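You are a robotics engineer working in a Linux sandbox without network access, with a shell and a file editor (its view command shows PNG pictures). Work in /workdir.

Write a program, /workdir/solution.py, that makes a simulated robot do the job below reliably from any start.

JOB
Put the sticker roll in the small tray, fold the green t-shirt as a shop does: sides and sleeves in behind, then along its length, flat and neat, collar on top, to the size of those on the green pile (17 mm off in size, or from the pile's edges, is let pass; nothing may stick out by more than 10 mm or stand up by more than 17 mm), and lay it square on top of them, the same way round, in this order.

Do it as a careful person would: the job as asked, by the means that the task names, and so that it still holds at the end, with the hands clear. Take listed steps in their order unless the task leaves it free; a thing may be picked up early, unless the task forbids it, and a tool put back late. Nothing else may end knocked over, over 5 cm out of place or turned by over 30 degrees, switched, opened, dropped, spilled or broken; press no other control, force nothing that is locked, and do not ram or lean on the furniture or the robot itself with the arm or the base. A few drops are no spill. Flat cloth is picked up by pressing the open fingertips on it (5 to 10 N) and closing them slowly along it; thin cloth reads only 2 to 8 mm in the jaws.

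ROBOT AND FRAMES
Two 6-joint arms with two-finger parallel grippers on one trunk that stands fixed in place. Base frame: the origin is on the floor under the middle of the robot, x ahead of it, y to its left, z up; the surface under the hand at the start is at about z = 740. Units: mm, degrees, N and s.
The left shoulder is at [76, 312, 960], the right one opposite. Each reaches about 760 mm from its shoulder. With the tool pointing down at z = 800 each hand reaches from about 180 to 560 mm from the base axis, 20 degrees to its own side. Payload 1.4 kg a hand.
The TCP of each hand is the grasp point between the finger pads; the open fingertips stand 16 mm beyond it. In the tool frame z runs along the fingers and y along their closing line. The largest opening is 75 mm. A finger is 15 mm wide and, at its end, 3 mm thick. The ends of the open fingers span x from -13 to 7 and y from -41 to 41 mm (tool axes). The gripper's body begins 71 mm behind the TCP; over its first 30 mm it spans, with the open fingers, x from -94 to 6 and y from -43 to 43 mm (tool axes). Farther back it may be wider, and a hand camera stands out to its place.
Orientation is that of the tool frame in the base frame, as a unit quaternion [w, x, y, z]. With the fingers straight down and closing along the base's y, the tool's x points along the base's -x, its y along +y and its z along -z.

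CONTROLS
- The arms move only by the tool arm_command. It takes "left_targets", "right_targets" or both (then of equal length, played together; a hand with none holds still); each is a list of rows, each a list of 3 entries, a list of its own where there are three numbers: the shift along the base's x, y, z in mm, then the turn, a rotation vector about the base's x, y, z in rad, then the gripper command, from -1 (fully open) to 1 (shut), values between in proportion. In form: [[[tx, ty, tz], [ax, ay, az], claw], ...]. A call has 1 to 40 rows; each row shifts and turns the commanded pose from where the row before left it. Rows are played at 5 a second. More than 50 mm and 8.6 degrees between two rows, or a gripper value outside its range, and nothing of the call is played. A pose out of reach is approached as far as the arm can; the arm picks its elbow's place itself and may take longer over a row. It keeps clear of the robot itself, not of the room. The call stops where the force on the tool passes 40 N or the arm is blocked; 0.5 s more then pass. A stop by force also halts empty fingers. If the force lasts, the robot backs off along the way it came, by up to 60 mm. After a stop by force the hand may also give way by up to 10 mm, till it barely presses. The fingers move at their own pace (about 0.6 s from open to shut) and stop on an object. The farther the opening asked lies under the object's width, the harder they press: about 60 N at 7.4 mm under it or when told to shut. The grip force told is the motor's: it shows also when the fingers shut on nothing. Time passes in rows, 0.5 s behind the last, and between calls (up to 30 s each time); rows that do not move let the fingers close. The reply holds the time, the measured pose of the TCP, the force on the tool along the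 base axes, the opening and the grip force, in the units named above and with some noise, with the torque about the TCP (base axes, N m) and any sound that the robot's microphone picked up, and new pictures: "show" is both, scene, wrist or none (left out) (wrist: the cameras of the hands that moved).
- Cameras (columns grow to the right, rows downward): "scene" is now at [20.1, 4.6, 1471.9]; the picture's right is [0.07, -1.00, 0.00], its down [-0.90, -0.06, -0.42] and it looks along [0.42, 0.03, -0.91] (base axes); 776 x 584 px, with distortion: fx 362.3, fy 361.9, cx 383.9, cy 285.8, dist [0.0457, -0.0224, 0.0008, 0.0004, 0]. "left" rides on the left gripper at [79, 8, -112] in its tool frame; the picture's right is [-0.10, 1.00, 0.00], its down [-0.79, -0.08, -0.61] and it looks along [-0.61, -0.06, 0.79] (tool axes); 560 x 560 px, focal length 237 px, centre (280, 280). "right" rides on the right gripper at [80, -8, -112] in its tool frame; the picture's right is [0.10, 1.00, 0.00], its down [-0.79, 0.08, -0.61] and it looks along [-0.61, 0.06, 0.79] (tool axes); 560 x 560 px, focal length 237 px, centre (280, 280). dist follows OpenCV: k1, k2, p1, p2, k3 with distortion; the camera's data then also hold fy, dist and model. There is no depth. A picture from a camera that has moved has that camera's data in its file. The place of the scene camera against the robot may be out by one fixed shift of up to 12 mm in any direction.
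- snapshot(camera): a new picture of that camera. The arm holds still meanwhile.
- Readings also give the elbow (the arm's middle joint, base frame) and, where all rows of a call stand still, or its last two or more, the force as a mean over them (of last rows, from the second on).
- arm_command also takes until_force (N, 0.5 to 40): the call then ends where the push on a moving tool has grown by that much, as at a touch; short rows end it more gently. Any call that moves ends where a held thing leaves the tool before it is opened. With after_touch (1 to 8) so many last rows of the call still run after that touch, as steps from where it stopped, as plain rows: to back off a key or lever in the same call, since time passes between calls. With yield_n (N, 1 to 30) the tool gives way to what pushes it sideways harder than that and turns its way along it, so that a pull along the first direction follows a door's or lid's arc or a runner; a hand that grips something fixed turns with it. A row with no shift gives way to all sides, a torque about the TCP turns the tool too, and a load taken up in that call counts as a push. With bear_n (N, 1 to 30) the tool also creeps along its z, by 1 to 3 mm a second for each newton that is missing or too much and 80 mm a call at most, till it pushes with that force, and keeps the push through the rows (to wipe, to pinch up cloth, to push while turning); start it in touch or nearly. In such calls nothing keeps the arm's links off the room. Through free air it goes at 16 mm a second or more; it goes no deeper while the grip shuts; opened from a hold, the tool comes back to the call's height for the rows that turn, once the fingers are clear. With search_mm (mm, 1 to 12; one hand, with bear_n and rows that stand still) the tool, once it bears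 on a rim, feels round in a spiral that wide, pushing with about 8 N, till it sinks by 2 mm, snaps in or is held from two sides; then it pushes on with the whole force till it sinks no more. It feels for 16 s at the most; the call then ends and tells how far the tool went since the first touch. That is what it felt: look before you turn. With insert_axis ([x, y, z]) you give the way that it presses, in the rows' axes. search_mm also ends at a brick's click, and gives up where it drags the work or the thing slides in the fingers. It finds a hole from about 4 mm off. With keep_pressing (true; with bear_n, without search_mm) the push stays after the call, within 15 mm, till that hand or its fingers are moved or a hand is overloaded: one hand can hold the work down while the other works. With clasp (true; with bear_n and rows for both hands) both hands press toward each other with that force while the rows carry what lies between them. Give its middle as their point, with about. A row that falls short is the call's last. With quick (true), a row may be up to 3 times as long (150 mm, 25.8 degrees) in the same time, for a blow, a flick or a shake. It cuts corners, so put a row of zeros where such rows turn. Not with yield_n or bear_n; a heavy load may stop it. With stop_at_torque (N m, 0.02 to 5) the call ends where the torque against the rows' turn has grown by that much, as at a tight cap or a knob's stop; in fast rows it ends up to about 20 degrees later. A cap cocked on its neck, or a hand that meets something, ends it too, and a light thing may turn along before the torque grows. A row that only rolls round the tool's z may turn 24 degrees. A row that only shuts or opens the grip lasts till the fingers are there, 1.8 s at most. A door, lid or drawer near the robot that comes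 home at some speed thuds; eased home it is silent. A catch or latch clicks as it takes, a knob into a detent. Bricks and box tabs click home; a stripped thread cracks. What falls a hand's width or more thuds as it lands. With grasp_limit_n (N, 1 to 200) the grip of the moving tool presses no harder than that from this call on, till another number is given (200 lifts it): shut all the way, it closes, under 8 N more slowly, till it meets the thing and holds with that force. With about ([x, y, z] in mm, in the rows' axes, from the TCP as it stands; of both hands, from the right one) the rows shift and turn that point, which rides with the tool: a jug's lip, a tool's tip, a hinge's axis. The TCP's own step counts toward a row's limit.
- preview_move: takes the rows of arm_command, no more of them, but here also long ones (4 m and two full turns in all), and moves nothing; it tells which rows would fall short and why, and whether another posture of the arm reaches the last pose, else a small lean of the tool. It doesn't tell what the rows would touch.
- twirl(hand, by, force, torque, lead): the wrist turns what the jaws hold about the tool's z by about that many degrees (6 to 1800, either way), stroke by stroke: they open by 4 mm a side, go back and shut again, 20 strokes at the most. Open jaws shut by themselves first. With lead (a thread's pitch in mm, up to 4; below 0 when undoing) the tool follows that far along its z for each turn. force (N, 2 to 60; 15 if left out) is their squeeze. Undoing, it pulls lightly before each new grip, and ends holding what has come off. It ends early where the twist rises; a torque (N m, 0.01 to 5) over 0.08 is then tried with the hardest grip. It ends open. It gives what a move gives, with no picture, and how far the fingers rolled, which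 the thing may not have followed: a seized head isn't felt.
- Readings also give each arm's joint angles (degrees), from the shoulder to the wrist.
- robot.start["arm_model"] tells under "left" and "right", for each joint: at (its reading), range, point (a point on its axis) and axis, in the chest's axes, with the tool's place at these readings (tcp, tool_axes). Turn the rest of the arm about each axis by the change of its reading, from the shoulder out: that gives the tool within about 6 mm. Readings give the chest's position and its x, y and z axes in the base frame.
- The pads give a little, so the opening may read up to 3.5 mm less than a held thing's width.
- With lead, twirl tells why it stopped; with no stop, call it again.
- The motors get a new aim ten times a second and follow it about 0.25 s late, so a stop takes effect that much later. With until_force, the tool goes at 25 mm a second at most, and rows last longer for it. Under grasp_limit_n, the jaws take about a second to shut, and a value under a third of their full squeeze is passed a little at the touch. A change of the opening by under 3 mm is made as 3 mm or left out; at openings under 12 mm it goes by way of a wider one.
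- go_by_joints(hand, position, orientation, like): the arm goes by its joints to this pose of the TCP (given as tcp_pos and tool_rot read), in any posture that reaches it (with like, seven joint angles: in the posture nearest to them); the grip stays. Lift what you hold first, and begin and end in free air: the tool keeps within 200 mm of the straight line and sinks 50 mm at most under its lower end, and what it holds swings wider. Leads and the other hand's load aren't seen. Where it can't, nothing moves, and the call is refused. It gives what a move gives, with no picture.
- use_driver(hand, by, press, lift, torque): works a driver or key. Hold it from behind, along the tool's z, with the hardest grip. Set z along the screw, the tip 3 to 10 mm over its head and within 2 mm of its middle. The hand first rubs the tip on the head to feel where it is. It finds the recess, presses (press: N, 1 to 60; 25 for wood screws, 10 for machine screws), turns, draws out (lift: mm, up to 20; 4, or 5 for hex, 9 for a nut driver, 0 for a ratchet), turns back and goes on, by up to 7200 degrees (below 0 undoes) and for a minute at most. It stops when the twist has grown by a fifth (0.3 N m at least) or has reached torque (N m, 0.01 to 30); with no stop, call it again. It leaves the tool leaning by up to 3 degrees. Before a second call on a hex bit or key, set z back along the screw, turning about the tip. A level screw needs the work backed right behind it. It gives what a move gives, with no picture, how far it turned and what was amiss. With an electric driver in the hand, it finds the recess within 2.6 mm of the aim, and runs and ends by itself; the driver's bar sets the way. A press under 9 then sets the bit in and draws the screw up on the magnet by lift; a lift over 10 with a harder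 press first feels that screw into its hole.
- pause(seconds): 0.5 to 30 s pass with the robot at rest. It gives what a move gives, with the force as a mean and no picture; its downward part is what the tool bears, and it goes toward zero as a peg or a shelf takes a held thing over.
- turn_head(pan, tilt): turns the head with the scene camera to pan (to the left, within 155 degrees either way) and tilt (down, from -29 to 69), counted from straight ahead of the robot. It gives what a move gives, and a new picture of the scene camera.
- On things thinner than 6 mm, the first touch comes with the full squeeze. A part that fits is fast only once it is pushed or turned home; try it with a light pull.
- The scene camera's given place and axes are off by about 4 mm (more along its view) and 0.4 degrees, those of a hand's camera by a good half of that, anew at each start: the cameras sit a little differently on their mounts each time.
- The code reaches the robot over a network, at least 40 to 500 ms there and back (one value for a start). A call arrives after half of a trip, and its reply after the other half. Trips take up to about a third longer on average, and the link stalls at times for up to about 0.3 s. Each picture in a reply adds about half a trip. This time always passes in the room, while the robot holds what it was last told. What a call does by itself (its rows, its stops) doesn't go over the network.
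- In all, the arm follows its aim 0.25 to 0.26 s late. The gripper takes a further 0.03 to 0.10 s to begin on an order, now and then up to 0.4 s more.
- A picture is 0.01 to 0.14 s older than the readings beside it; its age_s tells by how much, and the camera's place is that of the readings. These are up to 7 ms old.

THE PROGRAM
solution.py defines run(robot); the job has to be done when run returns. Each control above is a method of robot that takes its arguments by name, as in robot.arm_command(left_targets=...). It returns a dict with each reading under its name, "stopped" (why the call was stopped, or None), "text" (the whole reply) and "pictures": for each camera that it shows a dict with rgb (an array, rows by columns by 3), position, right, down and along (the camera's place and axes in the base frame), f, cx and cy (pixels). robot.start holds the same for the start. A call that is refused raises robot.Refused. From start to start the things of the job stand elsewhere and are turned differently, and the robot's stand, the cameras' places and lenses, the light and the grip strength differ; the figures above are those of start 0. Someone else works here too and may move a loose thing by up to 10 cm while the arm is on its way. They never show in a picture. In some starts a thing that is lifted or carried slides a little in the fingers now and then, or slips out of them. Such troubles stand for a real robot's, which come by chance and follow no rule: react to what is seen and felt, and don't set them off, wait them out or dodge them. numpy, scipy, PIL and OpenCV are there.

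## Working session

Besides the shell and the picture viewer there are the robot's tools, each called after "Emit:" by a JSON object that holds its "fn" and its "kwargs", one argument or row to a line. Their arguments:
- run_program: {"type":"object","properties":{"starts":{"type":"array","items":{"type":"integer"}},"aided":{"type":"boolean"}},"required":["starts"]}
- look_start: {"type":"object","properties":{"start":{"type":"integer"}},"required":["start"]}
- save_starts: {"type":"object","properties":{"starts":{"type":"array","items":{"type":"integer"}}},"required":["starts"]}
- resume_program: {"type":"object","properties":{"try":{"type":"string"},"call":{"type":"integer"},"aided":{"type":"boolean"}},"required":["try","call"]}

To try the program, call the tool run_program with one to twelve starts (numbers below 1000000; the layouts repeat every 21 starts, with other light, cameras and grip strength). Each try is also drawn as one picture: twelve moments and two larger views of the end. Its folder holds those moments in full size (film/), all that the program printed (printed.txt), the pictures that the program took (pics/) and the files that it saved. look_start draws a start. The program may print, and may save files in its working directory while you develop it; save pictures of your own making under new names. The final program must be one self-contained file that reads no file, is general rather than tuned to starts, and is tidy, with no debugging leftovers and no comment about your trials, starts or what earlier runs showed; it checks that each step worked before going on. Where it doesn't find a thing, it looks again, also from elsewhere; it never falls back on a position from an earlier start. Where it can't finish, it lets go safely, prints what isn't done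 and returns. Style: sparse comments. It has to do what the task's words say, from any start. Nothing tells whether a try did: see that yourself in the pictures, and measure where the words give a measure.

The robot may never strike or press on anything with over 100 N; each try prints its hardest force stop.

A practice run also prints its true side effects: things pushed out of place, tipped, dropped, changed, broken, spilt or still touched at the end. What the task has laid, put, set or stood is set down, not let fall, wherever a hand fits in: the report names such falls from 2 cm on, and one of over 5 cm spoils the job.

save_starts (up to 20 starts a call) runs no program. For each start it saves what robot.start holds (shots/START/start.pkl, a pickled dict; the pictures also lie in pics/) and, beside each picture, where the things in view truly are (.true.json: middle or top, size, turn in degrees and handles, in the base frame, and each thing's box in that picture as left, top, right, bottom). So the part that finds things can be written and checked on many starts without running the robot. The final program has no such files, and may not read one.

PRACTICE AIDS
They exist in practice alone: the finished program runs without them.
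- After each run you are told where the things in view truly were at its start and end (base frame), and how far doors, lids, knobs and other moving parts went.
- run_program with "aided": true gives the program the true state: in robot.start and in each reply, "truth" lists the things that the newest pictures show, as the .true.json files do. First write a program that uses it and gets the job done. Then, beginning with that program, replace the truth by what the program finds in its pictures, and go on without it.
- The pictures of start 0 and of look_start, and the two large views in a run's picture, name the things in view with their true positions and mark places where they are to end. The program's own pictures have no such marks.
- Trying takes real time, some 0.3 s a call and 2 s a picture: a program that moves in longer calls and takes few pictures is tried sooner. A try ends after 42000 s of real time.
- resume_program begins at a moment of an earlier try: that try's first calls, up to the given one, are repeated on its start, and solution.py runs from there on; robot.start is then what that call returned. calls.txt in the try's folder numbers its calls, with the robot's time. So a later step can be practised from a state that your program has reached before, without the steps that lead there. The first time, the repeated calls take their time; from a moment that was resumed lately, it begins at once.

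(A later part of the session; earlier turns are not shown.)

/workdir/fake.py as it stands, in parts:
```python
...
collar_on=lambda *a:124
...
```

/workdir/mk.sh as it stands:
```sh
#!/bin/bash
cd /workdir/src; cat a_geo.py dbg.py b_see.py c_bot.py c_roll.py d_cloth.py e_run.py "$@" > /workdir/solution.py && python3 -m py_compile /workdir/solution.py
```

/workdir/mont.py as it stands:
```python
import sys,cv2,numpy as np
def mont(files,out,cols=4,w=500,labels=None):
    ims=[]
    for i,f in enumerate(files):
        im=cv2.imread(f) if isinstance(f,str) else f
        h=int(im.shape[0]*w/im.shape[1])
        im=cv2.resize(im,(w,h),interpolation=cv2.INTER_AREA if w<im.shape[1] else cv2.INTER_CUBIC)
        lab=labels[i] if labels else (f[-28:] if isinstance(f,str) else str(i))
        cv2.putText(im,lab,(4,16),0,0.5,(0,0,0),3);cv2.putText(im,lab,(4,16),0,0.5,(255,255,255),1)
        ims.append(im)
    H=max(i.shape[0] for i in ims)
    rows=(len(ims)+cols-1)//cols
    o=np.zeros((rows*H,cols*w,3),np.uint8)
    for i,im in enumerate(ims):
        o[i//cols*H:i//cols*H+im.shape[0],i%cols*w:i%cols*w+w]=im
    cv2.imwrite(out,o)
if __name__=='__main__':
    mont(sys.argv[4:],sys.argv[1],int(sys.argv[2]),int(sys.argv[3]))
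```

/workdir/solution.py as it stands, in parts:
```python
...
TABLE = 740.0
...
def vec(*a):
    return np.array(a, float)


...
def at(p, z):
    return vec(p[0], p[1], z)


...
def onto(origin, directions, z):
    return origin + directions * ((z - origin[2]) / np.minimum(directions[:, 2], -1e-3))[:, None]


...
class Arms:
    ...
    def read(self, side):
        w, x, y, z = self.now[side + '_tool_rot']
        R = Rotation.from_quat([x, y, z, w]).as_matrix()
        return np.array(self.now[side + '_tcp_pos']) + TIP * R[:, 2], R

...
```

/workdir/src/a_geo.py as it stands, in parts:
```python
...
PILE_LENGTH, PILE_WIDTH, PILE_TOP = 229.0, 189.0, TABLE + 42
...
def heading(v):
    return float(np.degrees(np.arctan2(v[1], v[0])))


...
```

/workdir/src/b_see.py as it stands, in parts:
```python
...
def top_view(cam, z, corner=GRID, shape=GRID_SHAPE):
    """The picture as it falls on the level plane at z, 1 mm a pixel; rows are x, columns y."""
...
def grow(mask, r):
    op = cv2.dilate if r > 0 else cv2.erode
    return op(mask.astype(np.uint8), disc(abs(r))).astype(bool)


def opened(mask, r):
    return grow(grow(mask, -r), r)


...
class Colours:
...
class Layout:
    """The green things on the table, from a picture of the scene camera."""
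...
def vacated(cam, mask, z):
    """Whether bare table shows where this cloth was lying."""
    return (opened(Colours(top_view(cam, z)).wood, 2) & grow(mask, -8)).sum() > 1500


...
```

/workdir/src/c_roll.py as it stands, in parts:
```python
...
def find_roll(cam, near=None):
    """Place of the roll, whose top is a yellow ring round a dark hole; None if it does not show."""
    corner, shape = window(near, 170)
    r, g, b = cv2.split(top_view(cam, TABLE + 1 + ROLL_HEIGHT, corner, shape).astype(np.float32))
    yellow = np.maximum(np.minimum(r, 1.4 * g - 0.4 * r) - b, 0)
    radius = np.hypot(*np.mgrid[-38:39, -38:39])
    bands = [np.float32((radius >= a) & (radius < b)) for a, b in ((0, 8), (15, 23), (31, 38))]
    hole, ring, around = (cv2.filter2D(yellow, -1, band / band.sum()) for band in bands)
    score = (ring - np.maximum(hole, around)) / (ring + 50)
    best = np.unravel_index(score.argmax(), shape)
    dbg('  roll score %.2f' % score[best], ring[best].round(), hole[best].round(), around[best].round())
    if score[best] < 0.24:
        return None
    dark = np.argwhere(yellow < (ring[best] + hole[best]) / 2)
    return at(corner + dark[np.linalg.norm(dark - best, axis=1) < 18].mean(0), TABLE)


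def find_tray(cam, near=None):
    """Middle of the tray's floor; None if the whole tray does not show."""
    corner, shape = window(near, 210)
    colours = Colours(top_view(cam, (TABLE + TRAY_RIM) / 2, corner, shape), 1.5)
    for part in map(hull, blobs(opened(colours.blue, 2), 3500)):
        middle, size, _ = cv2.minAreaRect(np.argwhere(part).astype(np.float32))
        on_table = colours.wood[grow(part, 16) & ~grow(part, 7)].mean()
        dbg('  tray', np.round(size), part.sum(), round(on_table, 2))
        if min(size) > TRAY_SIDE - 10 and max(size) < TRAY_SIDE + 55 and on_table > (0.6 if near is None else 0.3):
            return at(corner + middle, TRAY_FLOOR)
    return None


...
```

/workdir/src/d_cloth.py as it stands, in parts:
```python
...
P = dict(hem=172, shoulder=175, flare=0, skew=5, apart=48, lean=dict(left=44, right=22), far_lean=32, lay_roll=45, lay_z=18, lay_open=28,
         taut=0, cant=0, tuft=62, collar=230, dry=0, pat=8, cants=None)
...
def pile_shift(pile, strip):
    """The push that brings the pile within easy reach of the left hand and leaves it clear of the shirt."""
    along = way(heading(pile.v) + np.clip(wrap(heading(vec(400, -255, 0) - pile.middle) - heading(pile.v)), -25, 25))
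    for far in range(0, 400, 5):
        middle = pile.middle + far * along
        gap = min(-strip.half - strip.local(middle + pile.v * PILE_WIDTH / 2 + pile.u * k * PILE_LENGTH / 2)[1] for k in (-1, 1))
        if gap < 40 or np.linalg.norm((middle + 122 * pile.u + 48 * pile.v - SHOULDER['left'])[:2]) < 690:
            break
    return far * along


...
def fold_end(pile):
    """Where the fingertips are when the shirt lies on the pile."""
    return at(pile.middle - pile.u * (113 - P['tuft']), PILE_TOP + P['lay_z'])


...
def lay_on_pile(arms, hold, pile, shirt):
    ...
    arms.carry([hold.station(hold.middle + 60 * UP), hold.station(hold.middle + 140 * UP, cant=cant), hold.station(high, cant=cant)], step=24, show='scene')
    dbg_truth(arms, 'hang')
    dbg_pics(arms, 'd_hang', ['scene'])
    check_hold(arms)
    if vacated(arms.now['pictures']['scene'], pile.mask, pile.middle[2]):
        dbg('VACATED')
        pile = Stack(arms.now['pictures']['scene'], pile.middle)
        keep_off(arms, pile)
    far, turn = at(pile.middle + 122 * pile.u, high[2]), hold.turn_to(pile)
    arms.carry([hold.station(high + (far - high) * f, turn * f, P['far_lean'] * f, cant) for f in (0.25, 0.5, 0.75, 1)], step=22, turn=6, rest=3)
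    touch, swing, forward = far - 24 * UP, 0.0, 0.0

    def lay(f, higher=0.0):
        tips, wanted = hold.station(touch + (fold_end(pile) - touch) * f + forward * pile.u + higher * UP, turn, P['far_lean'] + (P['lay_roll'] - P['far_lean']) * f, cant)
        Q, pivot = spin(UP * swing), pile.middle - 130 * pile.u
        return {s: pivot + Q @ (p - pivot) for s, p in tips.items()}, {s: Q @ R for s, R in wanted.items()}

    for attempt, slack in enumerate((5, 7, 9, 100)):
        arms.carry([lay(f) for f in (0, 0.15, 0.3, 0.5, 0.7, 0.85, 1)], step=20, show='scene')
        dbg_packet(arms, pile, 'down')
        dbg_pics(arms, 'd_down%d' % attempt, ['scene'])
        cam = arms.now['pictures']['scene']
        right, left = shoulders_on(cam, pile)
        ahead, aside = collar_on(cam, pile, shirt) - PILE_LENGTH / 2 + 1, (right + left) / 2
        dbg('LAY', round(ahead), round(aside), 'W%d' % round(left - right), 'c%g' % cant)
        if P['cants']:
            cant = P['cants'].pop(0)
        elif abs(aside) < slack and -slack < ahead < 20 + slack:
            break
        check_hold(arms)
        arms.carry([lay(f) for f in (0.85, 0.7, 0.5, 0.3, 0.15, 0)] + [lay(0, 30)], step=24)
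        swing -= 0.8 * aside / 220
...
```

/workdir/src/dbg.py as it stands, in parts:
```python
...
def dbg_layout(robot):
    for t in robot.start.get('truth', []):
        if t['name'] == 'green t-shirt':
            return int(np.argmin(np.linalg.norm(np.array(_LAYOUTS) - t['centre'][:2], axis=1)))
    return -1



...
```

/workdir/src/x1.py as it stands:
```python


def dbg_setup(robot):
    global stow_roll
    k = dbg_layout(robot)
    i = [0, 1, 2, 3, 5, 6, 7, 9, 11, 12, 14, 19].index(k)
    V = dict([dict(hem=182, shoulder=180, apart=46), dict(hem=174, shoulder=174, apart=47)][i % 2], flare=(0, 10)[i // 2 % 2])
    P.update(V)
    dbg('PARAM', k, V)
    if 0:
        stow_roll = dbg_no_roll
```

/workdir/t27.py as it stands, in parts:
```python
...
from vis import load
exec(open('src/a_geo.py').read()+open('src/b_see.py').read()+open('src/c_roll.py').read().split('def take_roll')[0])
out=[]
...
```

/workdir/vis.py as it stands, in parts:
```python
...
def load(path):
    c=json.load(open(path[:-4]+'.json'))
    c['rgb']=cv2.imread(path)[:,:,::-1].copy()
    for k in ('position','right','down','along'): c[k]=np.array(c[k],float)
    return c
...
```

View /workdir/pics/m4.png

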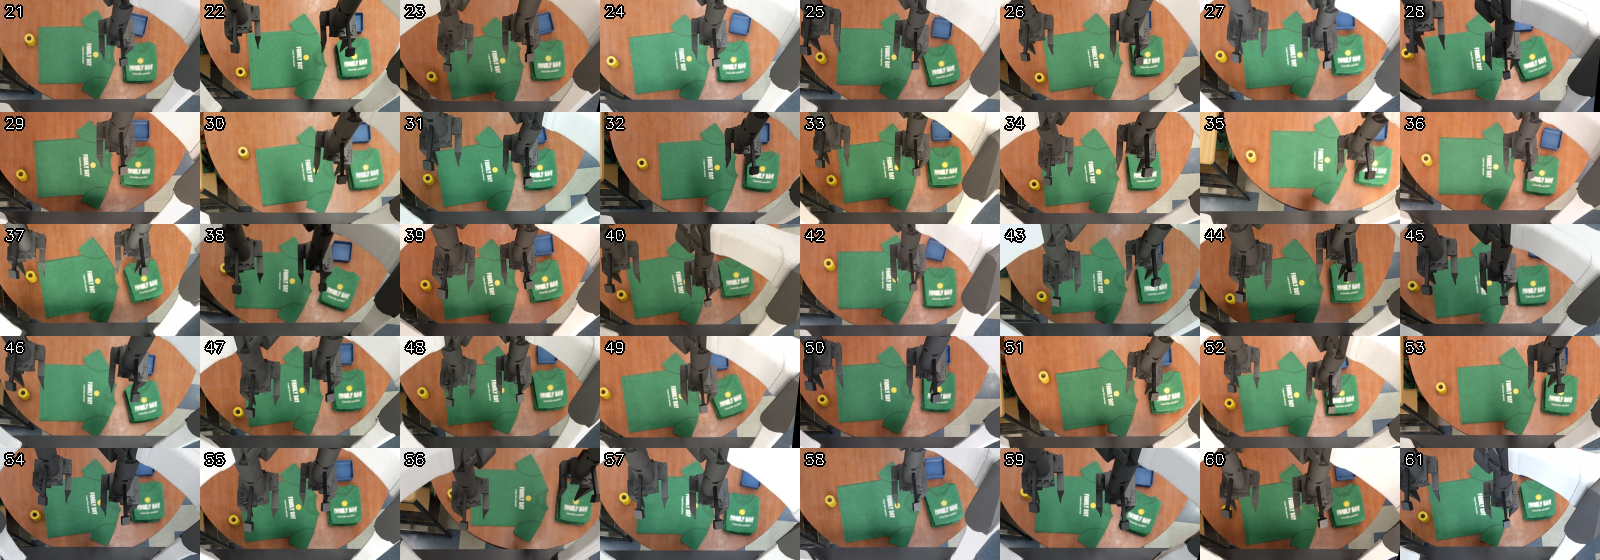

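```bash
cd /workdir && cp solution.py /tmp/old.py && cat > ed.py <<'EOF'
def sub(path, *pairs):
    path='/workdir/src/'+path
    s=open(path).read()
    for a,b in zip(pairs[::2],pairs[1::2]):
        assert s.count(a)==1,(path,a,s.count(a))
        s=s.replace(a,b)
    open(path,'w').write(s)
EOF
python3 - <<'EOF'
from ed import sub
s=open('src/c_roll.py').read()
a=s[s.index("    yellow = np.maximum("):s.index("def find_tray")]
sub('c_roll.py',a,'''    yellow = np.maximum(np.minimum(r, 1.4 * g - 0.4 * r) - b, 0)
    radius = np.hypot(*np.mgrid[-38:39, -38:39])
    bands = [np.float32((radius >= inner) & (radius < outer)) for inner, outer in ((0, 8), (15, 23), (31, 38))]
    hole, ring, around = (cv2.filter2D(np.dstack([yellow, g]), -1, band / band.sum()) for band in bands)
    score = (np.maximum(ring - np.maximum(hole, around), 0) / (ring + 50)).mean(2) * np.minimum(ring[..., 0] / 40, 1)
    best = np.unravel_index(score.argmax(), shape)
    dbg('  roll score %.2f' % score[best])
    if score[best] < 0.23:
        return None
    dark = np.argwhere(yellow + g < (ring[best] + hole[best]).mean())
    return at(corner + dark[np.linalg.norm(dark - best, axis=1) < 18].mean(0), TABLE)


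''')
sub('b_see.py','''    return (opened(Colours(top_view(cam, z)).wood, 2) & grow(mask, -8)).sum() > 1500''','''    colours = Colours(top_view(cam, z))
    table = colours.wood & grow(mask, 60)
    bare = table & (colours.light > 0.6 * np.median(colours.light[table])) & (colours.hue < 0.7 * np.median(colours.hue[table]))
    dbg('  bare', (opened(bare, 2) & grow(mask, -8)).sum())
    return (opened(bare, 2) & grow(mask, -8)).sum() > 1200''')
EOF
./mk.sh x1.py; cat > t41.py <<'EOF'
import glob,os,sys,json,re,time
from vis import load
os.chdir('/tmp/fk'); O={}; exec(open('/tmp/old.py').read(),O); exec(open('/workdir/solution.py').read())
log=[]
dbg=lambda *a: log.append(a)
for d in sorted(glob.glob('/workdir/runs/026_*')):
    o=[]
    for f in sorted(glob.glob(d+'/r_look*.png')):
        cam=load(f); p=onto(np.array(cam['position']),np.array([cam['along']]),760)[0]
        a,b=O['find_roll'](cam,p),find_roll(cam,p)
        o.append((log[-1][0][-4:],None if a is None or b is None else round(float(np.linalg.norm(a-b)),1)))
    m=Layout(load(d+'/mapa.png')).parts[0]
    fs=[f for f in sorted(glob.glob(d+'/pics/*scene.png'))]
    ref=cv2.imread(d+'/mapa.png'); i=max(i for i,f in enumerate(fs) if (cv2.imread(f)==ref).all())
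    t=time.time(); v=vacated(load(fs[i+1]),m,743); n=log[-1][1]; t=time.time()-t
    v2=vacated(load(fs[i+1]),np.roll(m,20,1),743)
    print(d[-3:],o,v,n,v2,log[-1][1],round(t,2))
EOF
python3 t41.py
```

```text
rt0 [('0.51', 0.2), ('0.35', 0.3), ('0.53', 0.2), ('0.35', 0.1)] False 0 True 1220 0.22
rt1 [('0.49', 0.1), ('0.21', None), ('0.50', 0.2), ('0.41', 0.1)] False 0 True 2107 0.23
t11 [('0.50', 0.2), ('0.05', None), ('0.52', 0.1), ('0.38', 0.1)] False 0 True 2237 0.24
t12 [('0.51', 0.1), ('0.02', None), ('0.52', 0.2), ('0.28', 0.2)] False 0 True 2552 0.22
t14 [('0.52', 0.2), ('0.06', None), ('0.50', 0.1), ('0.06', None)] False 0 True 2178 0.24
t19 [('0.46', 0.1), ('0.03', None), ('0.48', 0.3), ('0.28', 0.3)] False 0 True 1476 0.24
rt2 [('0.41', 0.2), ('0.18', None), ('0.47', 0.2), ('0.33', 0.2)] False 0 True 2252 0.22
rt3 [('0.49', 0.0), ('0.24', 0.2), ('0.51', 0.1), ('0.36', 0.3)] False 0 True 1286 0.23
rt5 [('0.54', 0.2), ('0.01', None), ('0.53', 0.3), ('0.35', 0.3)] False 0 True 2146 0.24
rt6 [('0.47', 0.1), ('0.02', None), ('0.48', 0.2), ('0.32', 0.1)] False 0 True 2308 0.23
rt7 [('0.49', 0.2), ('0.16', None), ('0.49', 0.0), ('0.27', 0.0)] False 0 False 1050 0.23
rt9 [('0.45', 0.3), ('0.16', None), ('0.47', 0.5), ('0.33', 0.4)] False 0 True 1529 0.22
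```

```bash
cd /workdir && cat > t42.py <<'EOF'
import glob,os,sys,json,re,time
from vis import load
from mont import mont
os.chdir('/tmp/fk'); O={}; exec(open('/tmp/old.py').read(),O); exec(open('/workdir/solution.py').read())
log=[]
O['dbg']=dbg=lambda *a: log.append(a)
ims=[];lab=[]
for f in sorted(glob.glob('/workdir/runs/026_*/r_look1*.png')):
    cam=load(f); p=onto(np.array(cam['position']),np.array([cam['along']]),760)[0]
    O['find_roll'](cam,p);a=log[-1][0][-4:];find_roll(cam,p)
    ims.append(top_view(cam,769,p[:2]-110,(220,220))[::-1,::-1,::-1].copy()); lab.append(a+' '+log[-1][0][-4:])
mont(ims,'/workdir/pics/m4.png',8,180,lab)
EOF
python3 t42.py
```

```text
(no output)
```

View /workdir/pics/m4.png

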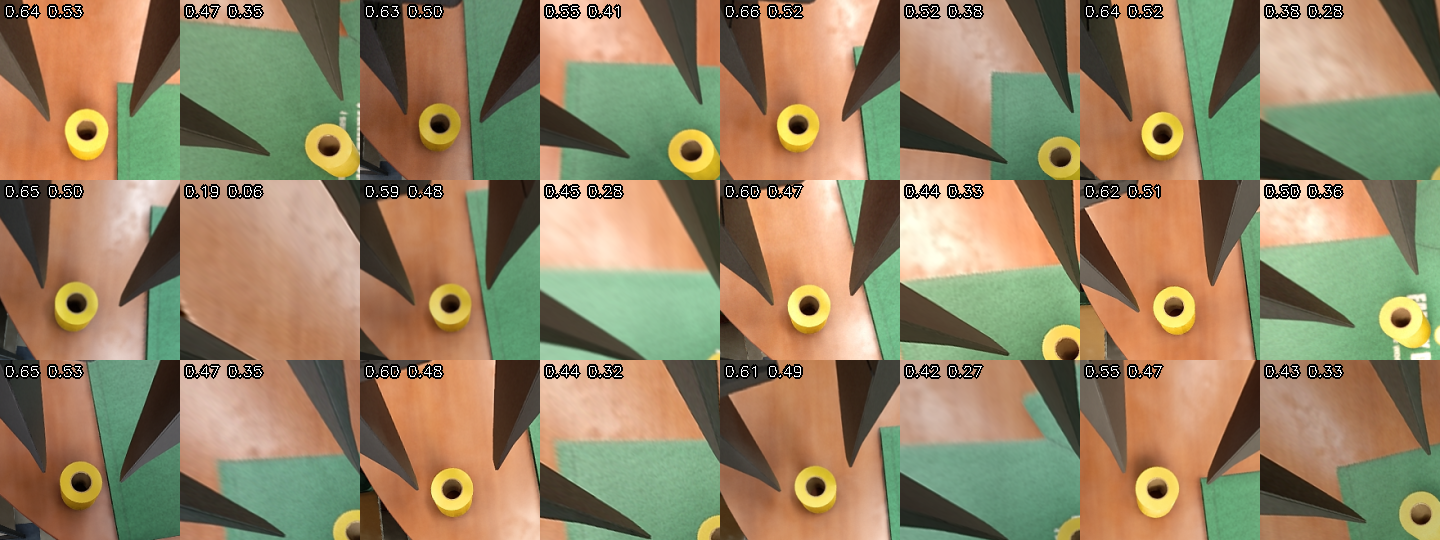

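```bash
cd /workdir && cat > t42.py <<'EOF'
import glob,os,sys,json,re,time
from vis import load
os.chdir('/tmp/fk'); O={}; exec(open('/tmp/old.py').read(),O); exec(open('/workdir/solution.py').read())
log=[]
O['dbg']=dbg=lambda *a: log.append(a)
for d in sorted(glob.glob('/workdir/runs/02[46]_*')):
    S=re.findall(r'ROLL right \[\s*([-\d.]+)\s+([-\d.]+)',open(d+'/log.txt').read()); p=vec(*map(float,S[-1]),740); o=[]
    for f in sorted(glob.glob(d+'/r_look*right.png')):
        cam=load(f)
        a=O['find_roll'](cam,p);sa=log[-1][0][-4:];b=find_roll(cam,p)
        o.append((sa,log[-1][0][-4:],None if a is None or b is None else round(float(np.linalg.norm(a-b)),1)))
    print(d[-11:],*o)
EOF
python3 t42.py | tr -d "',"
```

```text
/024_start0 (0.51 0.39 0.1) (0.47 0.35 0.1)
/024_start1 (0.62 0.48 0.2) (0.56 0.41 0.1)
024_start11 (0.59 0.45 0.2) (0.52 0.38 0.2)
024_start14 (0.46 0.39 0.1) (0.25 0.12 None)
024_start15 (0.63 0.47 0.0) (0.56 0.40 0.1)
024_start16 (0.63 0.48 0.0) (0.49 0.36 0.2)
024_start18 (0.52 0.40 0.1) (0.49 0.36 0.3)
024_start19 (0.51 0.35 0.2) (0.42 0.27 0.2)
/024_start2 (0.49 0.39 0.2) (0.44 0.34 0.3)
/024_start3 (0.45 0.32 0.1) (0.51 0.37 0.2)
/024_start7 (0.49 0.34 0.2) (0.40 0.24 0.3)
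/024_start9 (0.46 0.37 0.4) (0.46 0.34 0.3)
/026_start0 (0.51 0.39 0.2) (0.47 0.35 0.2)
/026_start1 (0.62 0.48 0.1) (0.55 0.41 0.1)
026_start11 (0.59 0.45 0.1) (0.52 0.38 0.1)
026_start12 (0.55 0.42 0.1) (0.38 0.28 0.1)
026_start14 (0.47 0.37 0.1) (0.26 0.15 None)
026_start19 (0.55 0.37 0.1) (0.45 0.28 0.3)
/026_start2 (0.49 0.39 0.2) (0.44 0.34 0.2)
/026_start3 (0.43 0.31 0.2) (0.50 0.36 0.2)
/026_start5 (0.54 0.42 0.1) (0.47 0.35 0.3)
/026_start6 (0.46 0.37 0.1) (0.44 0.32 0.2)
/026_start7 (0.49 0.34 0.1) (0.42 0.27 0.0)
/026_start9 (0.43 0.35 0.3) (0.44 0.33 0.4)
```

```bash
cd /workdir && python3 - <<'EOF'
from ed import sub
sub('c_roll.py','''    best = np.unravel_index(score.argmax(), shape)
''','''    if near is not None:
        score[145:195, 145:195] *= 2.5
    best = np.unravel_index(score.argmax(), shape)
''')
EOF
./mk.sh x1.py; python3 t42.py | tr -d "'," | grep -E "t14|t7"; ./sm.sh 026 "PUSH|BACK|pile \[" 400 | sed -E 's/END.*\] (. pile)/\1/' | tr '\n' ' ' | sed 's/==/\n==/g'; python3 t34.py 026
```

```text
024_start14 (0.46 0.54 1.0) (0.25 0.30 54.8)
/024_start7 (0.49 0.69 0.2) (0.40 0.40 47.3)
026_start14 (0.47 0.41 5.5) (0.26 0.30 49.9)
/026_start7 (0.49 0.72 0.1) (0.42 0.38 46.5)

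== 0 PUSH [ 1. 20.  0.] [ 0. 18.  0.] 6 e pile [390,-270] 1 f pile [390,-270] 1 BACK 1 -24 6 189 231 
== 1 PUSH [-18.  88.   0.] [-11.  87.   0.] 9 e pile [409,-284] 7 f pile [409,-284] 7 BACK 7 -94 5 185 220 BACK 5 -7 2 184 222 h pile [420,-370] 2 
== 2 
== 3 e pile [406,-258] 3 f pile [406,-258] 3 BACK -5 -5 3 187 225 
== 5 PUSH [-47.  89.   0.] [-45.  87.   0.] 9 e pile [389,-252] 3 f pile [389,-252] 3 BACK 39 -105 8 190 223 BACK 34 -4 10 189 224 h pile [407,-349] 6 
== 6 PUSH [-41.  85.   0.] [-16.  88.   0.] 9 e pile [422,-250] 3 f pile [422,-250] 3 BACK 15 -102 4 171 223 BACK 12 -5 2 170 224 h pile [432,-344] 1 
== 7 e pile [416,-235] 16 f pile [416,-235] 16 BACK 1 -9 19 196 217 
== 9 PUSH [-14. 149.   0.] [-23. 147.   0.] 11 e pile [403,-290] 7 f pile [403,-290] 7 BACK 4 -156 11 193 235 BACK -1 -6 11 189 234 h pile [438,-437] 8 
== 11 PUSH [-28. 152.   0.] [  8. 149.   0.] -3 e pile [427,-258] -5 f pile [427,-259] -5 BACK 10 -151 -6 183 219 BACK 10 2 -11 182 218 h pile [412,-408] -9 
== 12 PUSH [-41.  75.   0.] [-34.  71.   0.] 8 e pile [412,-262] 7 f pile [412,-262] 7 BACK 17 -83 8 175 221 BACK 8 -7 8 174 225 h pile [433,-334] 8 
== 14 PUSH [-39. 196.   0.] [-15. 193.   0.] -2 e pile [433,-300] -3 f pile [433,-300] -3 BACK 17 -197 1 203 223 BACK 2 -5 4 198 224 h pile [449,-487] -1 
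== 19 PUSH [-31.  46.   0.] [-14.  47.   0.] 11 e pile [444,-238] 8 f pile [444,-238] 8 BACK 4 -53 11 168 223 BACK 2 0 14 167 225 h pile [455,-290] 10 
```

```bash
cd /workdir && grep -h -B1 "^ROLL" runs/026*/log.txt | grep score | awk '{print $3}' | sort -n | head -6 | tr '\n' ' '; python3 - <<'EOF'
from ed import sub
sub('c_roll.py','''    if near is not None:
        score[145:195, 145:195] *= 2.5
''','',"    if score[best] < 0.23:","    if score[best] < (0.22 if near is None else 0.15):")
sub('d_cloth.py',"- heading(pile.v)), -25, 25))","- heading(pile.v)), -16, 16))",
"collar_on(cam, pile, shirt) - PILE_LENGTH / 2 + 1,","collar_on(cam, pile, shirt) - PILE_LENGTH / 2 - 1,",
"pile.u * (113 - P['tuft'])","pile.u * (111 - P['tuft'])","pile.middle + 122 * pile.u, high[2]","pile.middle + 124 * pile.u, high[2]")
EOF
cat > src/x1.py <<'EOF'


def dbg_setup(robot):
    global stow_roll
    k = dbg_layout(robot)
    i = [2, 3, 4, 6, 7, 8, 10, 13, 15, 16, 17, 18].index(k)
    V = dict([dict(shoulder=170, flare=0), dict(shoulder=162, flare=10)][i % 2], hem=180, apart=(46, 53)[i // 2 % 2], cants=[None, [3], [6]][i // 4])
    P.update(V)
    dbg('PARAM', k, V)
    stow_roll = dbg_no_roll
EOF
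./mk.sh x1.py && python3 fake.py 8 | grep -vE "^ t|miss|emblem|!!|off" | cut -c1-170 | tail -12
```

```text
0.43 0.43 0.45 0.45 0.49 0.49 CLOSED [[-22.0, 15.0, -35.0], [-18.0, -9.0, -31.0]]
PINCH c [(['left'], 4), (['right'], 4)]
CLOSED [[-4.0, 2.0, -9.0], [-4.0, -2.0, -9.0]]
PINCH d [(['left'], 4), (['right'], 4)]
LAY 8 -10 W190 c0
LAY 8 0 W190 c3
END no truth
END no truth
BACK 12 -43 -1 172 215
BACK 0 0 -1 172 215
END no truth
```

Emit:
{"fn": "run_program", "kwargs": {
  "starts": [2,3,4,6,7,8,10,13,15,16,17,18],
  "aided": true
}}

```text
start 2: the program ran to its end; ended at 217 s after 171 calls; force stops 0; side effects: none; picture: runs/029_start2/film.png
truly, at the start (base frame, mm): sticker roll middle [323.0, 312.0, 754.0], turned 46.0 degrees; prize dish top [631.0, -318.0, 744.0], turned -166.0 degrees; green t-shirt middle [405.0, 5.0, 742.0], its own corners (two of the hem, then the upper outer ends) [[525.0, 264.0, 742.0], [198.0, 202.0, 742.0], [179.0, -155.0, 743.0], [675.0, -60.0, 743.0]], the middle of its top edge [443.0, -194.0, 742.0], 100% lying open; folded green t-shirt middle [423.0, -343.0, 771.0], turned -85.0 degrees; folded green t-shirt middle [421.0, -342.0, 750.0], turned -88.0 degrees
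truly, at the end (base frame, mm): sticker roll middle [323.0, 312.0, 754.0], turned 46.0 degrees; prize dish top [631.0, -318.0, 744.0], turned -166.0 degrees; green t-shirt middle [404.0, -329.0, 794.0], its own corners (two of the hem, then the upper outer ends) [[475.0, -275.0, 784.0], [493.0, -362.0, 786.0], [454.0, -281.0, 801.0], [443.0, -382.0, 803.0]], the middle of its top edge [513.0, -326.0, 783.0], 28% lying open; folded green t-shirt middle [415.0, -336.0, 771.0], turned -88.0 degrees; folded green t-shirt middle [415.0, -341.0, 750.0], turned -88.0 degrees

start 3: the program ran to its end; ended at 184 s after 143 calls; force stops 0; side effects: none; picture: runs/029_start3/film.png
truly, at the start (base frame, mm): sticker roll middle [402.0, 421.0, 754.0], turned 55.0 degrees; prize dish top [621.0, -303.0, 744.0], turned 170.0 degrees; green t-shirt middle [415.0, 85.0, 742.0], its own corners (two of the hem, then the upper outer ends) [[553.0, 335.0, 742.0], [222.0, 295.0, 742.0], [178.0, -59.0, 743.0], [679.0, 1.0, 743.0]], the middle of its top edge [439.0, -116.0, 742.0], 100% lying open; folded green t-shirt middle [406.0, -259.0, 771.0], turned -86.0 degrees; folded green t-shirt middle [405.0, -256.0, 750.0], turned -89.0 degrees; small tray middle [621.0, -303.0, 751.0], turned 170.0 degrees
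truly, at the end (base frame, mm): sticker roll middle [402.0, 421.0, 754.0], turned 55.0 degrees; prize dish top [621.0, -303.0, 744.0], turned 170.0 degrees; green t-shirt middle [395.0, -250.0, 792.0], its own corners (two of the hem, then the upper outer ends) [[493.0, -147.0, 775.0], [482.0, -276.0, 789.0], [479.0, -218.0, 788.0], [409.0, -315.0, 795.0]], the middle of its top edge [507.0, -245.0, 783.0], 28% lying open; folded green t-shirt middle [405.0, -257.0, 771.0], turned -87.0 degrees; folded green t-shirt middle [403.0, -255.0, 750.0], turned -89.0 degrees

start 4: the program ran to its end; ended at 181 s after 145 calls; force stops 0; side effects: none; picture: runs/029_start4/film.png
truly, at the start (base frame, mm): sticker roll middle [425.0, 365.0, 754.0], turned 29.0 degrees; prize dish top [601.0, -327.0, 744.0], turned 173.0 degrees; green t-shirt middle [439.0, 47.0, 742.0], its own corners (two of the hem, then the upper outer ends) [[610.0, 276.0, 742.0], [277.0, 282.0, 742.0], [185.0, -63.0, 743.0], [690.0, -72.0, 743.0]], the middle of its top edge [436.0, -156.0, 742.0], 100% lying open; folded green t-shirt middle [386.0, -316.0, 771.0], turned -77.0 degrees; folded green t-shirt middle [384.0, -309.0, 750.0], turned -80.0 degrees; small tray middle [601.0, -327.0, 751.0], turned 173.0 degrees
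truly, at the end (base frame, mm): sticker roll middle [425.0, 365.0, 754.0], turned 29.0 degrees; prize dish top [601.0, -327.0, 744.0], turned 173.0 degrees; green t-shirt middle [375.0, -308.0, 794.0], its own corners (two of the hem, then the upper outer ends) [[469.0, -215.0, 781.0], [456.0, -321.0, 785.0], [455.0, -280.0, 789.0], [440.0, -334.0, 801.0]], the middle of its top edge [478.0, -286.0, 783.0], 28% lying open; folded green t-shirt middle [381.0, -310.0, 771.0], turned -80.0 degrees; folded green t-shirt middle [381.0, -302.0, 750.0], turned -82.0 degrees

start 6: the program ran to its end; ended at 242 s after 172 calls; force stops 0; side effects: none; picture: runs/029_start6/film.png
truly, at the start (base frame, mm): sticker roll middle [437.0, 368.0, 754.0], turned -34.0 degrees; prize dish top [658.0, -340.0, 744.0], turned -178.0 degrees; green t-shirt middle [444.0, 15.0, 742.0], its own corners (two of the hem, then the upper outer ends) [[584.0, 264.0, 742.0], [253.0, 228.0, 742.0], [206.0, -126.0, 743.0], [707.0, -71.0, 743.0]], the middle of its top edge [466.0, -186.0, 742.0], 100% lying open; folded green t-shirt middle [451.0, -349.0, 771.0], turned -84.0 degrees; folded green t-shirt middle [451.0, -344.0, 750.0], turned -86.0 degrees
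truly, at the end (base frame, mm): sticker roll middle [437.0, 368.0, 754.0], turned -34.0 degrees; prize dish top [658.0, -340.0, 744.0], turned -178.0 degrees; green t-shirt middle [439.0, -350.0, 794.0], its own corners (two of the hem, then the upper outer ends) [[526.0, -250.0, 784.0], [542.0, -380.0, 785.0], [491.0, -321.0, 803.0], [455.0, -407.0, 795.0]], the middle of its top edge [544.0, -351.0, 783.0], 27% lying open; folded green t-shirt middle [446.0, -352.0, 771.0], turned -84.0 degrees; folded green t-shirt middle [448.0, -347.0, 750.0], turned -84.0 degrees

start 7: the program ran to its end; ended at 204 s after 150 calls; force stops 0; side effects: none; picture: runs/029_start7/film.png
truly, at the start (base frame, mm): sticker roll middle [441.0, 458.0, 754.0], turned 69.0 degrees; prize dish top [636.0, -193.0, 744.0], turned -175.0 degrees; green t-shirt middle [416.0, 119.0, 742.0], its own corners (two of the hem, then the upper outer ends) [[547.0, 372.0, 742.0], [217.0, 324.0, 742.0], [183.0, -31.0, 743.0], [682.0, 42.0, 743.0]], the middle of its top edge [445.0, -82.0, 742.0], 100% lying open; folded green t-shirt middle [423.0, -240.0, 771.0], turned -70.0 degrees; folded green t-shirt middle [421.0, -232.0, 750.0], turned -72.0 degrees; small tray middle [636.0, -193.0, 751.0], turned -175.0 degrees
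truly, at the end (base frame, mm): sticker roll middle [441.0, 458.0, 754.0], turned 69.0 degrees; prize dish top [636.0, -193.0, 744.0], turned -175.0 degrees; green t-shirt middle [404.0, -234.0, 792.0], its own corners (two of the hem, then the upper outer ends) [[455.0, -114.0, 777.0], [500.0, -261.0, 789.0], [442.0, -176.0, 790.0], [463.0, -264.0, 797.0]], the middle of its top edge [512.0, -212.0, 783.0], 29% lying open; folded green t-shirt middle [416.0, -235.0, 771.0], turned -74.0 degrees; folded green t-shirt middle [415.0, -226.0, 750.0], turned -76.0 degrees

start 8: the program ran to its end; ended at 211 s after 170 calls; force stops 0; side effects: none; picture: runs/029_start8/film.png
truly, at the start (base frame, mm): sticker roll middle [394.0, 363.0, 754.0], turned -121.0 degrees; prize dish top [657.0, -303.0, 744.0], turned -180.0 degrees; green t-shirt middle [455.0, 59.0, 742.0], its own corners (two of the hem, then the upper outer ends) [[603.0, 303.0, 742.0], [271.0, 277.0, 742.0], [212.0, -75.0, 743.0], [715.0, -36.0, 743.0]], the middle of its top edge [470.0, -143.0, 742.0], 100% lying open; folded green t-shirt middle [450.0, -291.0, 771.0], turned -91.0 degrees; folded green t-shirt middle [448.0, -290.0, 750.0], turned -94.0 degrees; small tray middle [657.0, -303.0, 751.0], turned -180.0 degrees
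truly, at the end (base frame, mm): sticker roll middle [394.0, 363.0, 754.0], turned -121.0 degrees; prize dish top [657.0, -303.0, 744.0], turned -180.0 degrees; green t-shirt middle [439.0, -279.0, 793.0], its own corners (two of the hem, then the upper outer ends) [[557.0, -217.0, 786.0], [544.0, -344.0, 787.0], [491.0, -218.0, 795.0], [445.0, -347.0, 795.0]], the middle of its top edge [550.0, -280.0, 783.0], 27% lying open; folded green t-shirt middle [447.0, -286.0, 771.0], turned -93.0 degrees; folded green t-shirt middle [446.0, -287.0, 750.0], turned -94.0 degrees

start 10: the program ran to its end; ended at 219 s after 170 calls; force stops 0; side effects: none; picture: runs/029_start10/film.png
truly, at the start (base frame, mm): sticker roll middle [374.0, 333.0, 754.0], turned -78.0 degrees; prize dish top [632.0, -282.0, 744.0], turned -170.0 degrees; green t-shirt middle [417.0, 49.0, 742.0], its own corners (two of the hem, then the upper outer ends) [[546.0, 304.0, 742.0], [217.0, 252.0, 742.0], [186.0, -104.0, 743.0], [685.0, -25.0, 743.0]], the middle of its top edge [449.0, -151.0, 742.0], 100% lying open; folded green t-shirt middle [428.0, -297.0, 771.0], turned -84.0 degrees; folded green t-shirt middle [426.0, -295.0, 750.0], turned -87.0 degrees; small tray middle [632.0, -282.0, 751.0], turned -170.0 degrees
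truly, at the end (base frame, mm): sticker roll middle [374.0, 333.0, 754.0], turned -78.0 degrees; prize dish top [632.0, -282.0, 744.0], turned -170.0 degrees; green t-shirt middle [411.0, -295.0, 792.0], its own corners (two of the hem, then the upper outer ends) [[484.0, -228.0, 786.0], [496.0, -308.0, 790.0], [467.0, -243.0, 790.0], [478.0, -327.0, 796.0]], the middle of its top edge [523.0, -284.0, 783.0], 29% lying open; folded green t-shirt middle [424.0, -295.0, 771.0], turned -85.0 degrees; folded green t-shirt middle [425.0, -293.0, 750.0], turned -85.0 degrees

start 13: the program ran to its end; ended at 266 s after 180 calls; force stops 0; side effects: none; picture: runs/029_start13/film.png
truly, at the start (base frame, mm): sticker roll middle [349.0, 299.0, 754.0], turned -109.0 degrees; green t-shirt middle [421.0, 31.0, 742.0], its own corners (two of the hem, then the upper outer ends) [[559.0, 281.0, 742.0], [228.0, 241.0, 742.0], [184.0, -113.0, 743.0], [686.0, -53.0, 743.0]], the middle of its top edge [446.0, -171.0, 742.0], 100% lying open; folded green t-shirt middle [437.0, -323.0, 771.0], turned -86.0 degrees; folded green t-shirt middle [435.0, -319.0, 750.0], turned -89.0 degrees; small tray middle [639.0, -322.0, 751.0], turned -177.0 degrees
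truly, at the end (base frame, mm): sticker roll middle [349.0, 299.0, 754.0], turned -109.0 degrees; prize dish top [639.0, -322.0, 744.0], turned -177.0 degrees; green t-shirt middle [429.0, -323.0, 794.0], its own corners (two of the hem, then the upper outer ends) [[525.0, -246.0, 784.0], [542.0, -375.0, 783.0], [498.0, -294.0, 804.0], [434.0, -348.0, 800.0]], the middle of its top edge [541.0, -290.0, 790.0], 30% lying open; folded green t-shirt middle [433.0, -322.0, 771.0], turned -84.0 degrees; folded green t-shirt middle [435.0, -318.0, 750.0], turned -85.0 degrees

start 15: the program ran to its end; ended at 236 s after 168 calls; force stops 0; side effects: none; picture: runs/029_start15/film.png
truly, at the start (base frame, mm): sticker roll middle [477.0, 339.0, 754.0], turned 177.0 degrees; prize dish top [601.0, -375.0, 744.0], turned 168.0 degrees; green t-shirt middle [447.0, 44.0, 742.0], its own corners (two of the hem, then the upper outer ends) [[618.0, 272.0, 742.0], [285.0, 279.0, 742.0], [192.0, -66.0, 743.0], [697.0, -76.0, 743.0]], the middle of its top edge [443.0, -159.0, 742.0], 100% lying open; folded green t-shirt middle [394.0, -313.0, 771.0], turned -96.0 degrees; folded green t-shirt middle [392.0, -311.0, 750.0], turned -98.0 degrees
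truly, at the end (base frame, mm): sticker roll middle [477.0, 339.0, 754.0], turned 177.0 degrees; prize dish top [601.0, -375.0, 744.0], turned 168.0 degrees; green t-shirt middle [375.0, -308.0, 793.0], its own corners (two of the hem, then the upper outer ends) [[487.0, -280.0, 785.0], [474.0, -336.0, 786.0], [422.0, -252.0, 792.0], [407.0, -368.0, 795.0]], the middle of its top edge [481.0, -329.0, 788.0], 26% lying open; folded green t-shirt middle [386.0, -311.0, 771.0], turned -99.0 degrees; folded green t-shirt middle [387.0, -312.0, 750.0], turned -99.0 degrees; small tray middle [601.0, -375.0, 751.0], turned 168.0 degrees

start 16: the program ran to its end; ended at 242 s after 155 calls; force stops 0; side effects: none; picture: runs/029_start16/film.png
truly, at the start (base frame, mm): sticker roll middle [454.0, 321.0, 754.0], turned 3.0 degrees; prize dish top [642.0, -269.0, 744.0], turned -175.0 degrees; green t-shirt middle [419.0, 39.0, 742.0], its own corners (two of the hem, then the upper outer ends) [[548.0, 294.0, 742.0], [219.0, 243.0, 742.0], [186.0, -112.0, 743.0], [685.0, -36.0, 743.0]], the middle of its top edge [449.0, -161.0, 742.0], 100% lying open; folded green t-shirt middle [430.0, -314.0, 771.0], turned -75.0 degrees; folded green t-shirt middle [429.0, -305.0, 750.0], turned -78.0 degrees; small tray middle [642.0, -269.0, 751.0], turned -175.0 degrees
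truly, at the end (base frame, mm): sticker roll middle [454.0, 321.0, 754.0], turned 3.0 degrees; prize dish top [642.0, -269.0, 744.0], turned -175.0 degrees; green t-shirt middle [407.0, -293.0, 793.0], its own corners (two of the hem, then the upper outer ends) [[490.0, -201.0, 787.0], [512.0, -317.0, 787.0], [432.0, -225.0, 792.0], [455.0, -352.0, 798.0]], the middle of its top edge [517.0, -276.0, 783.0], 27% lying open; folded green t-shirt middle [419.0, -295.0, 771.0], turned -78.0 degrees; folded green t-shirt middle [420.0, -288.0, 750.0], turned -77.0 degrees

start 17: the program ran to its end; ended at 215 s after 155 calls; force stops 0; side effects: none; picture: runs/029_start17/film.png
truly, at the start (base frame, mm): sticker roll middle [498.0, 348.0, 754.0], turned -116.0 degrees; prize dish top [597.0, -317.0, 744.0], turned 174.0 degrees; green t-shirt middle [438.0, 66.0, 742.0], its own corners (two of the hem, then the upper outer ends) [[613.0, 291.0, 742.0], [280.0, 304.0, 742.0], [181.0, -39.0, 743.0], [685.0, -59.0, 743.0]], the middle of its top edge [430.0, -137.0, 742.0], 100% lying open; folded green t-shirt middle [383.0, -299.0, 771.0], turned -109.0 degrees; folded green t-shirt middle [382.0, -298.0, 750.0], turned -112.0 degrees; small tray middle [597.0, -317.0, 751.0], turned 174.0 degrees
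truly, at the end (base frame, mm): sticker roll middle [498.0, 348.0, 754.0], turned -116.0 degrees; prize dish top [597.0, -317.0, 744.0], turned 174.0 degrees; green t-shirt middle [376.0, -276.0, 792.0], its own corners (two of the hem, then the upper outer ends) [[498.0, -218.0, 786.0], [462.0, -332.0, 788.0], [450.0, -253.0, 787.0], [374.0, -349.0, 795.0]], the middle of its top edge [481.0, -305.0, 783.0], 28% lying open; folded green t-shirt middle [387.0, -279.0, 771.0], turned -108.0 degrees; folded green t-shirt middle [386.0, -284.0, 750.0], turned -108.0 degrees

start 18: the program ran to its end; ended at 202 s after 170 calls; force stops 0; side effects: none; picture: runs/029_start18/film.png
truly, at the start (base frame, mm): sticker roll middle [405.0, 351.0, 754.0], turned -90.0 degrees; prize dish top [640.0, -318.0, 744.0], turned -174.0 degrees; green t-shirt middle [412.0, 42.0, 742.0], its own corners (two of the hem, then the upper outer ends) [[540.0, 297.0, 742.0], [211.0, 245.0, 742.0], [181.0, -111.0, 743.0], [679.0, -32.0, 743.0]], the middle of its top edge [444.0, -158.0, 742.0], 100% lying open; folded green t-shirt middle [433.0, -318.0, 771.0], turned -79.0 degrees; folded green t-shirt middle [433.0, -311.0, 750.0], turned -81.0 degrees
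truly, at the end (base frame, mm): sticker roll middle [405.0, 351.0, 754.0], turned -90.0 degrees; prize dish top [640.0, -318.0, 744.0], turned -174.0 degrees; green t-shirt middle [414.0, -315.0, 794.0], its own corners (two of the hem, then the upper outer ends) [[503.0, -277.0, 783.0], [496.0, -362.0, 783.0], [478.0, -282.0, 792.0], [463.0, -368.0, 808.0]], the middle of its top edge [521.0, -300.0, 783.0], 27% lying open; folded green t-shirt middle [420.0, -318.0, 771.0], turned -88.0 degrees; folded green t-shirt middle [422.0, -320.0, 750.0], turned -87.0 degrees
```

```bash
cd /workdir && python3 sum.py 029 f; python3 pk.py 029 end_f
```

```text
2 shoulder 170 flare 0 hem 180 apart 46 cants None a 3.9/1.8 a 3.9 b 3.9/3.4 w[189,180,174,169,170] sp2 own[42,-43,68,-58] 
  c 5.2/6.3 d 6.9/6.9 LAY 7 1 W186 c0 
   f top815 [[-102,-87],[-114,84],[90,-92],[91,94]] W186 hem[59,-29] sl[54,-46] n[97,6]
3 shoulder 162 flare 10 hem 180 apart 46 cants None a 4.3/2.8 b 3.7/3.7 w[181,164,161,159,164] sp7 own[46,-29,74,-56] 
  c 4.7/6.8 d 6.8/6.8 LAY 9 -14 W181 c0 LAY 6 -4 W186 c0 
   f top812 [[-116,-69],[-98,94],[73,-106],[94,105]] W211 hem[105,-23] sl[35,-58] n[102,7]
4 shoulder 170 flare 0 hem 180 apart 53 cants None a 3.9/3.5 b 3.1/3.5 w[175,163,165,162,159] sp3 own[19,-59,55,-40] 
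  c 7.0/7.0 d 7.0/7.0 LAY 4 -6 W204 c0 LAY 6 1 W210 c0 
   f top813 [[-108,-79],[-99,89],[82,-104],[93,106]] W210 hem[78,-24] sl[17,-34] n[100,7]
6 shoulder 162 flare 10 hem 180 apart 53 cants None a 4.1/4.0 b 3.9/3.3 w[182,179,171,164,165] sp7 own[44,-35,79,-46] 
  c 6.7/6.3 d 6.9/8.9 LAY 7 -8 W181 c0 LAY 4 -4 W183 c0 
   f top815 [[-98,-79],[-106,82],[82,-96],[83,103]] W199 hem[93,-38] sl[26,-56] n[97,-8]
7 shoulder 170 flare 0 hem 180 apart 46 cants [3] a 3.1/3.1 b 2.6/3.7 b 3.7 w[195,177,172,165,163] sp-2 own[83,-40,75,-56] 
  c 6.0/6.6 d 7.0/7.1 LAY 10 -4 W192 c0 LAY 5 -4 W202 c3 
   f top812 [[-114,-82],[-107,93],[88,-98],[91,95]] W193 hem[106,-48] sl[50,-41] n[99,-4]
8 shoulder 162 flare 10 hem 180 apart 46 cants [3] a 2.8/2.1 b 3.5/3.8 w[185,173,168,162,159] sp0 own[53,-29,72,-72] 
  c 4.2/6.3 d 6.6/7.0 LAY 7 -13 W180 c0 LAY 4 -2 W174 c3 
   f top812 [[-103,-73],[-105,88],[87,-85],[93,107]] W192 hem[76,-53] sl[70,-61] n[102,12]
10 shoulder 170 flare 0 hem 180 apart 53 cants [3] a 4.3/4.3 b 4.3/3.5 w[179,174,173,168,172] sp-3 own[30,-28,64,-63] 
  c 6.5/6.8 d 7.0/7.0 LAY 8 0 W196 c0 LAY 9 4 W195 c3 
   f top812 [[-110,-92],[-117,78],[94,-98],[80,108]] W206 hem[61,-19] sl[48,-37] n[100,2]
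13 shoulder 162 flare 10 hem 180 apart 53 cants [3] a 2.8/4.1 b 2.5/3.5 b 3.5 w[199,180,178,178,186] sp20 own[62,-42,58,-23] 
  c 4.1/4.1 d 6.4/4.6 LAY -2 4 W205 c0 LAY 8 2 W213 c3 
   f top822 [[-94,-87],[-95,99],[97,-99],[93,97]] W196 hem[67,-63] sl[21,-26] n[110,21] preview3
15 shoulder 170 flare 0 hem 180 apart 46 cants [6] a 4.3/4.0 b 3.2/4.0 w[174,163,168,167,170] sp-1 own[41,-14,78,-50] 
  c 6.8/6.5 d 7.2/7.6 LAY 6 4 W184 c0 LAY 7 -3 W182 c6 
   f top811 [[-102,-92],[-108,80],[88,-95],[84,91]] W186 hem[45,-12] sl[63,-54] n[96,-4]
16 shoulder 162 flare 10 hem 180 apart 46 cants [6] a 4.3/4.0 b 3.6/3.6 w[177,169,162,157,155] sp0 own[37,-31,73,-67] 
  c 6.1/6.8 d 6.8/6.8 LAY 5 -15 W168 c0 LAY 8 -6 W177 c6 
   f top812 [[-110,-77],[-109,83],[90,-92],[78,106]] W198 hem[77,-41] sl[66,-63] n[100,-2]
17 shoulder 170 flare 0 hem 180 apart 53 cants [6] a 3.1/3.1 b 3.9/3.4 w[183,173,166,159,163] sp5 own[55,-23,77,-59] 
  c 6.1/7.0 d 6.9/7.0 LAY -2 -12 W189 c0 LAY 9 -3 W186 c6 
   f top810 [[-105,-90],[-115,71],[87,-96],[75,110]] W206 hem[92,-27] sl[44,-71] n[97,4]
18 shoulder 162 flare 10 hem 180 apart 53 cants [6] a 4.1/3.8 b 4.1/3.2 w[176,170,164,161,167] sp3 own[32,-25,70,-65] 
  c 6.5/7.0 d 6.8/7.0 LAY 5 -1 W200 c0 LAY 6 2 W205 c6 
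   f top814 [[-106,-71],[-98,89],[75,-99],[100,99]] W198 hem[38,-47] sl[33,-52] n[102,13]
```

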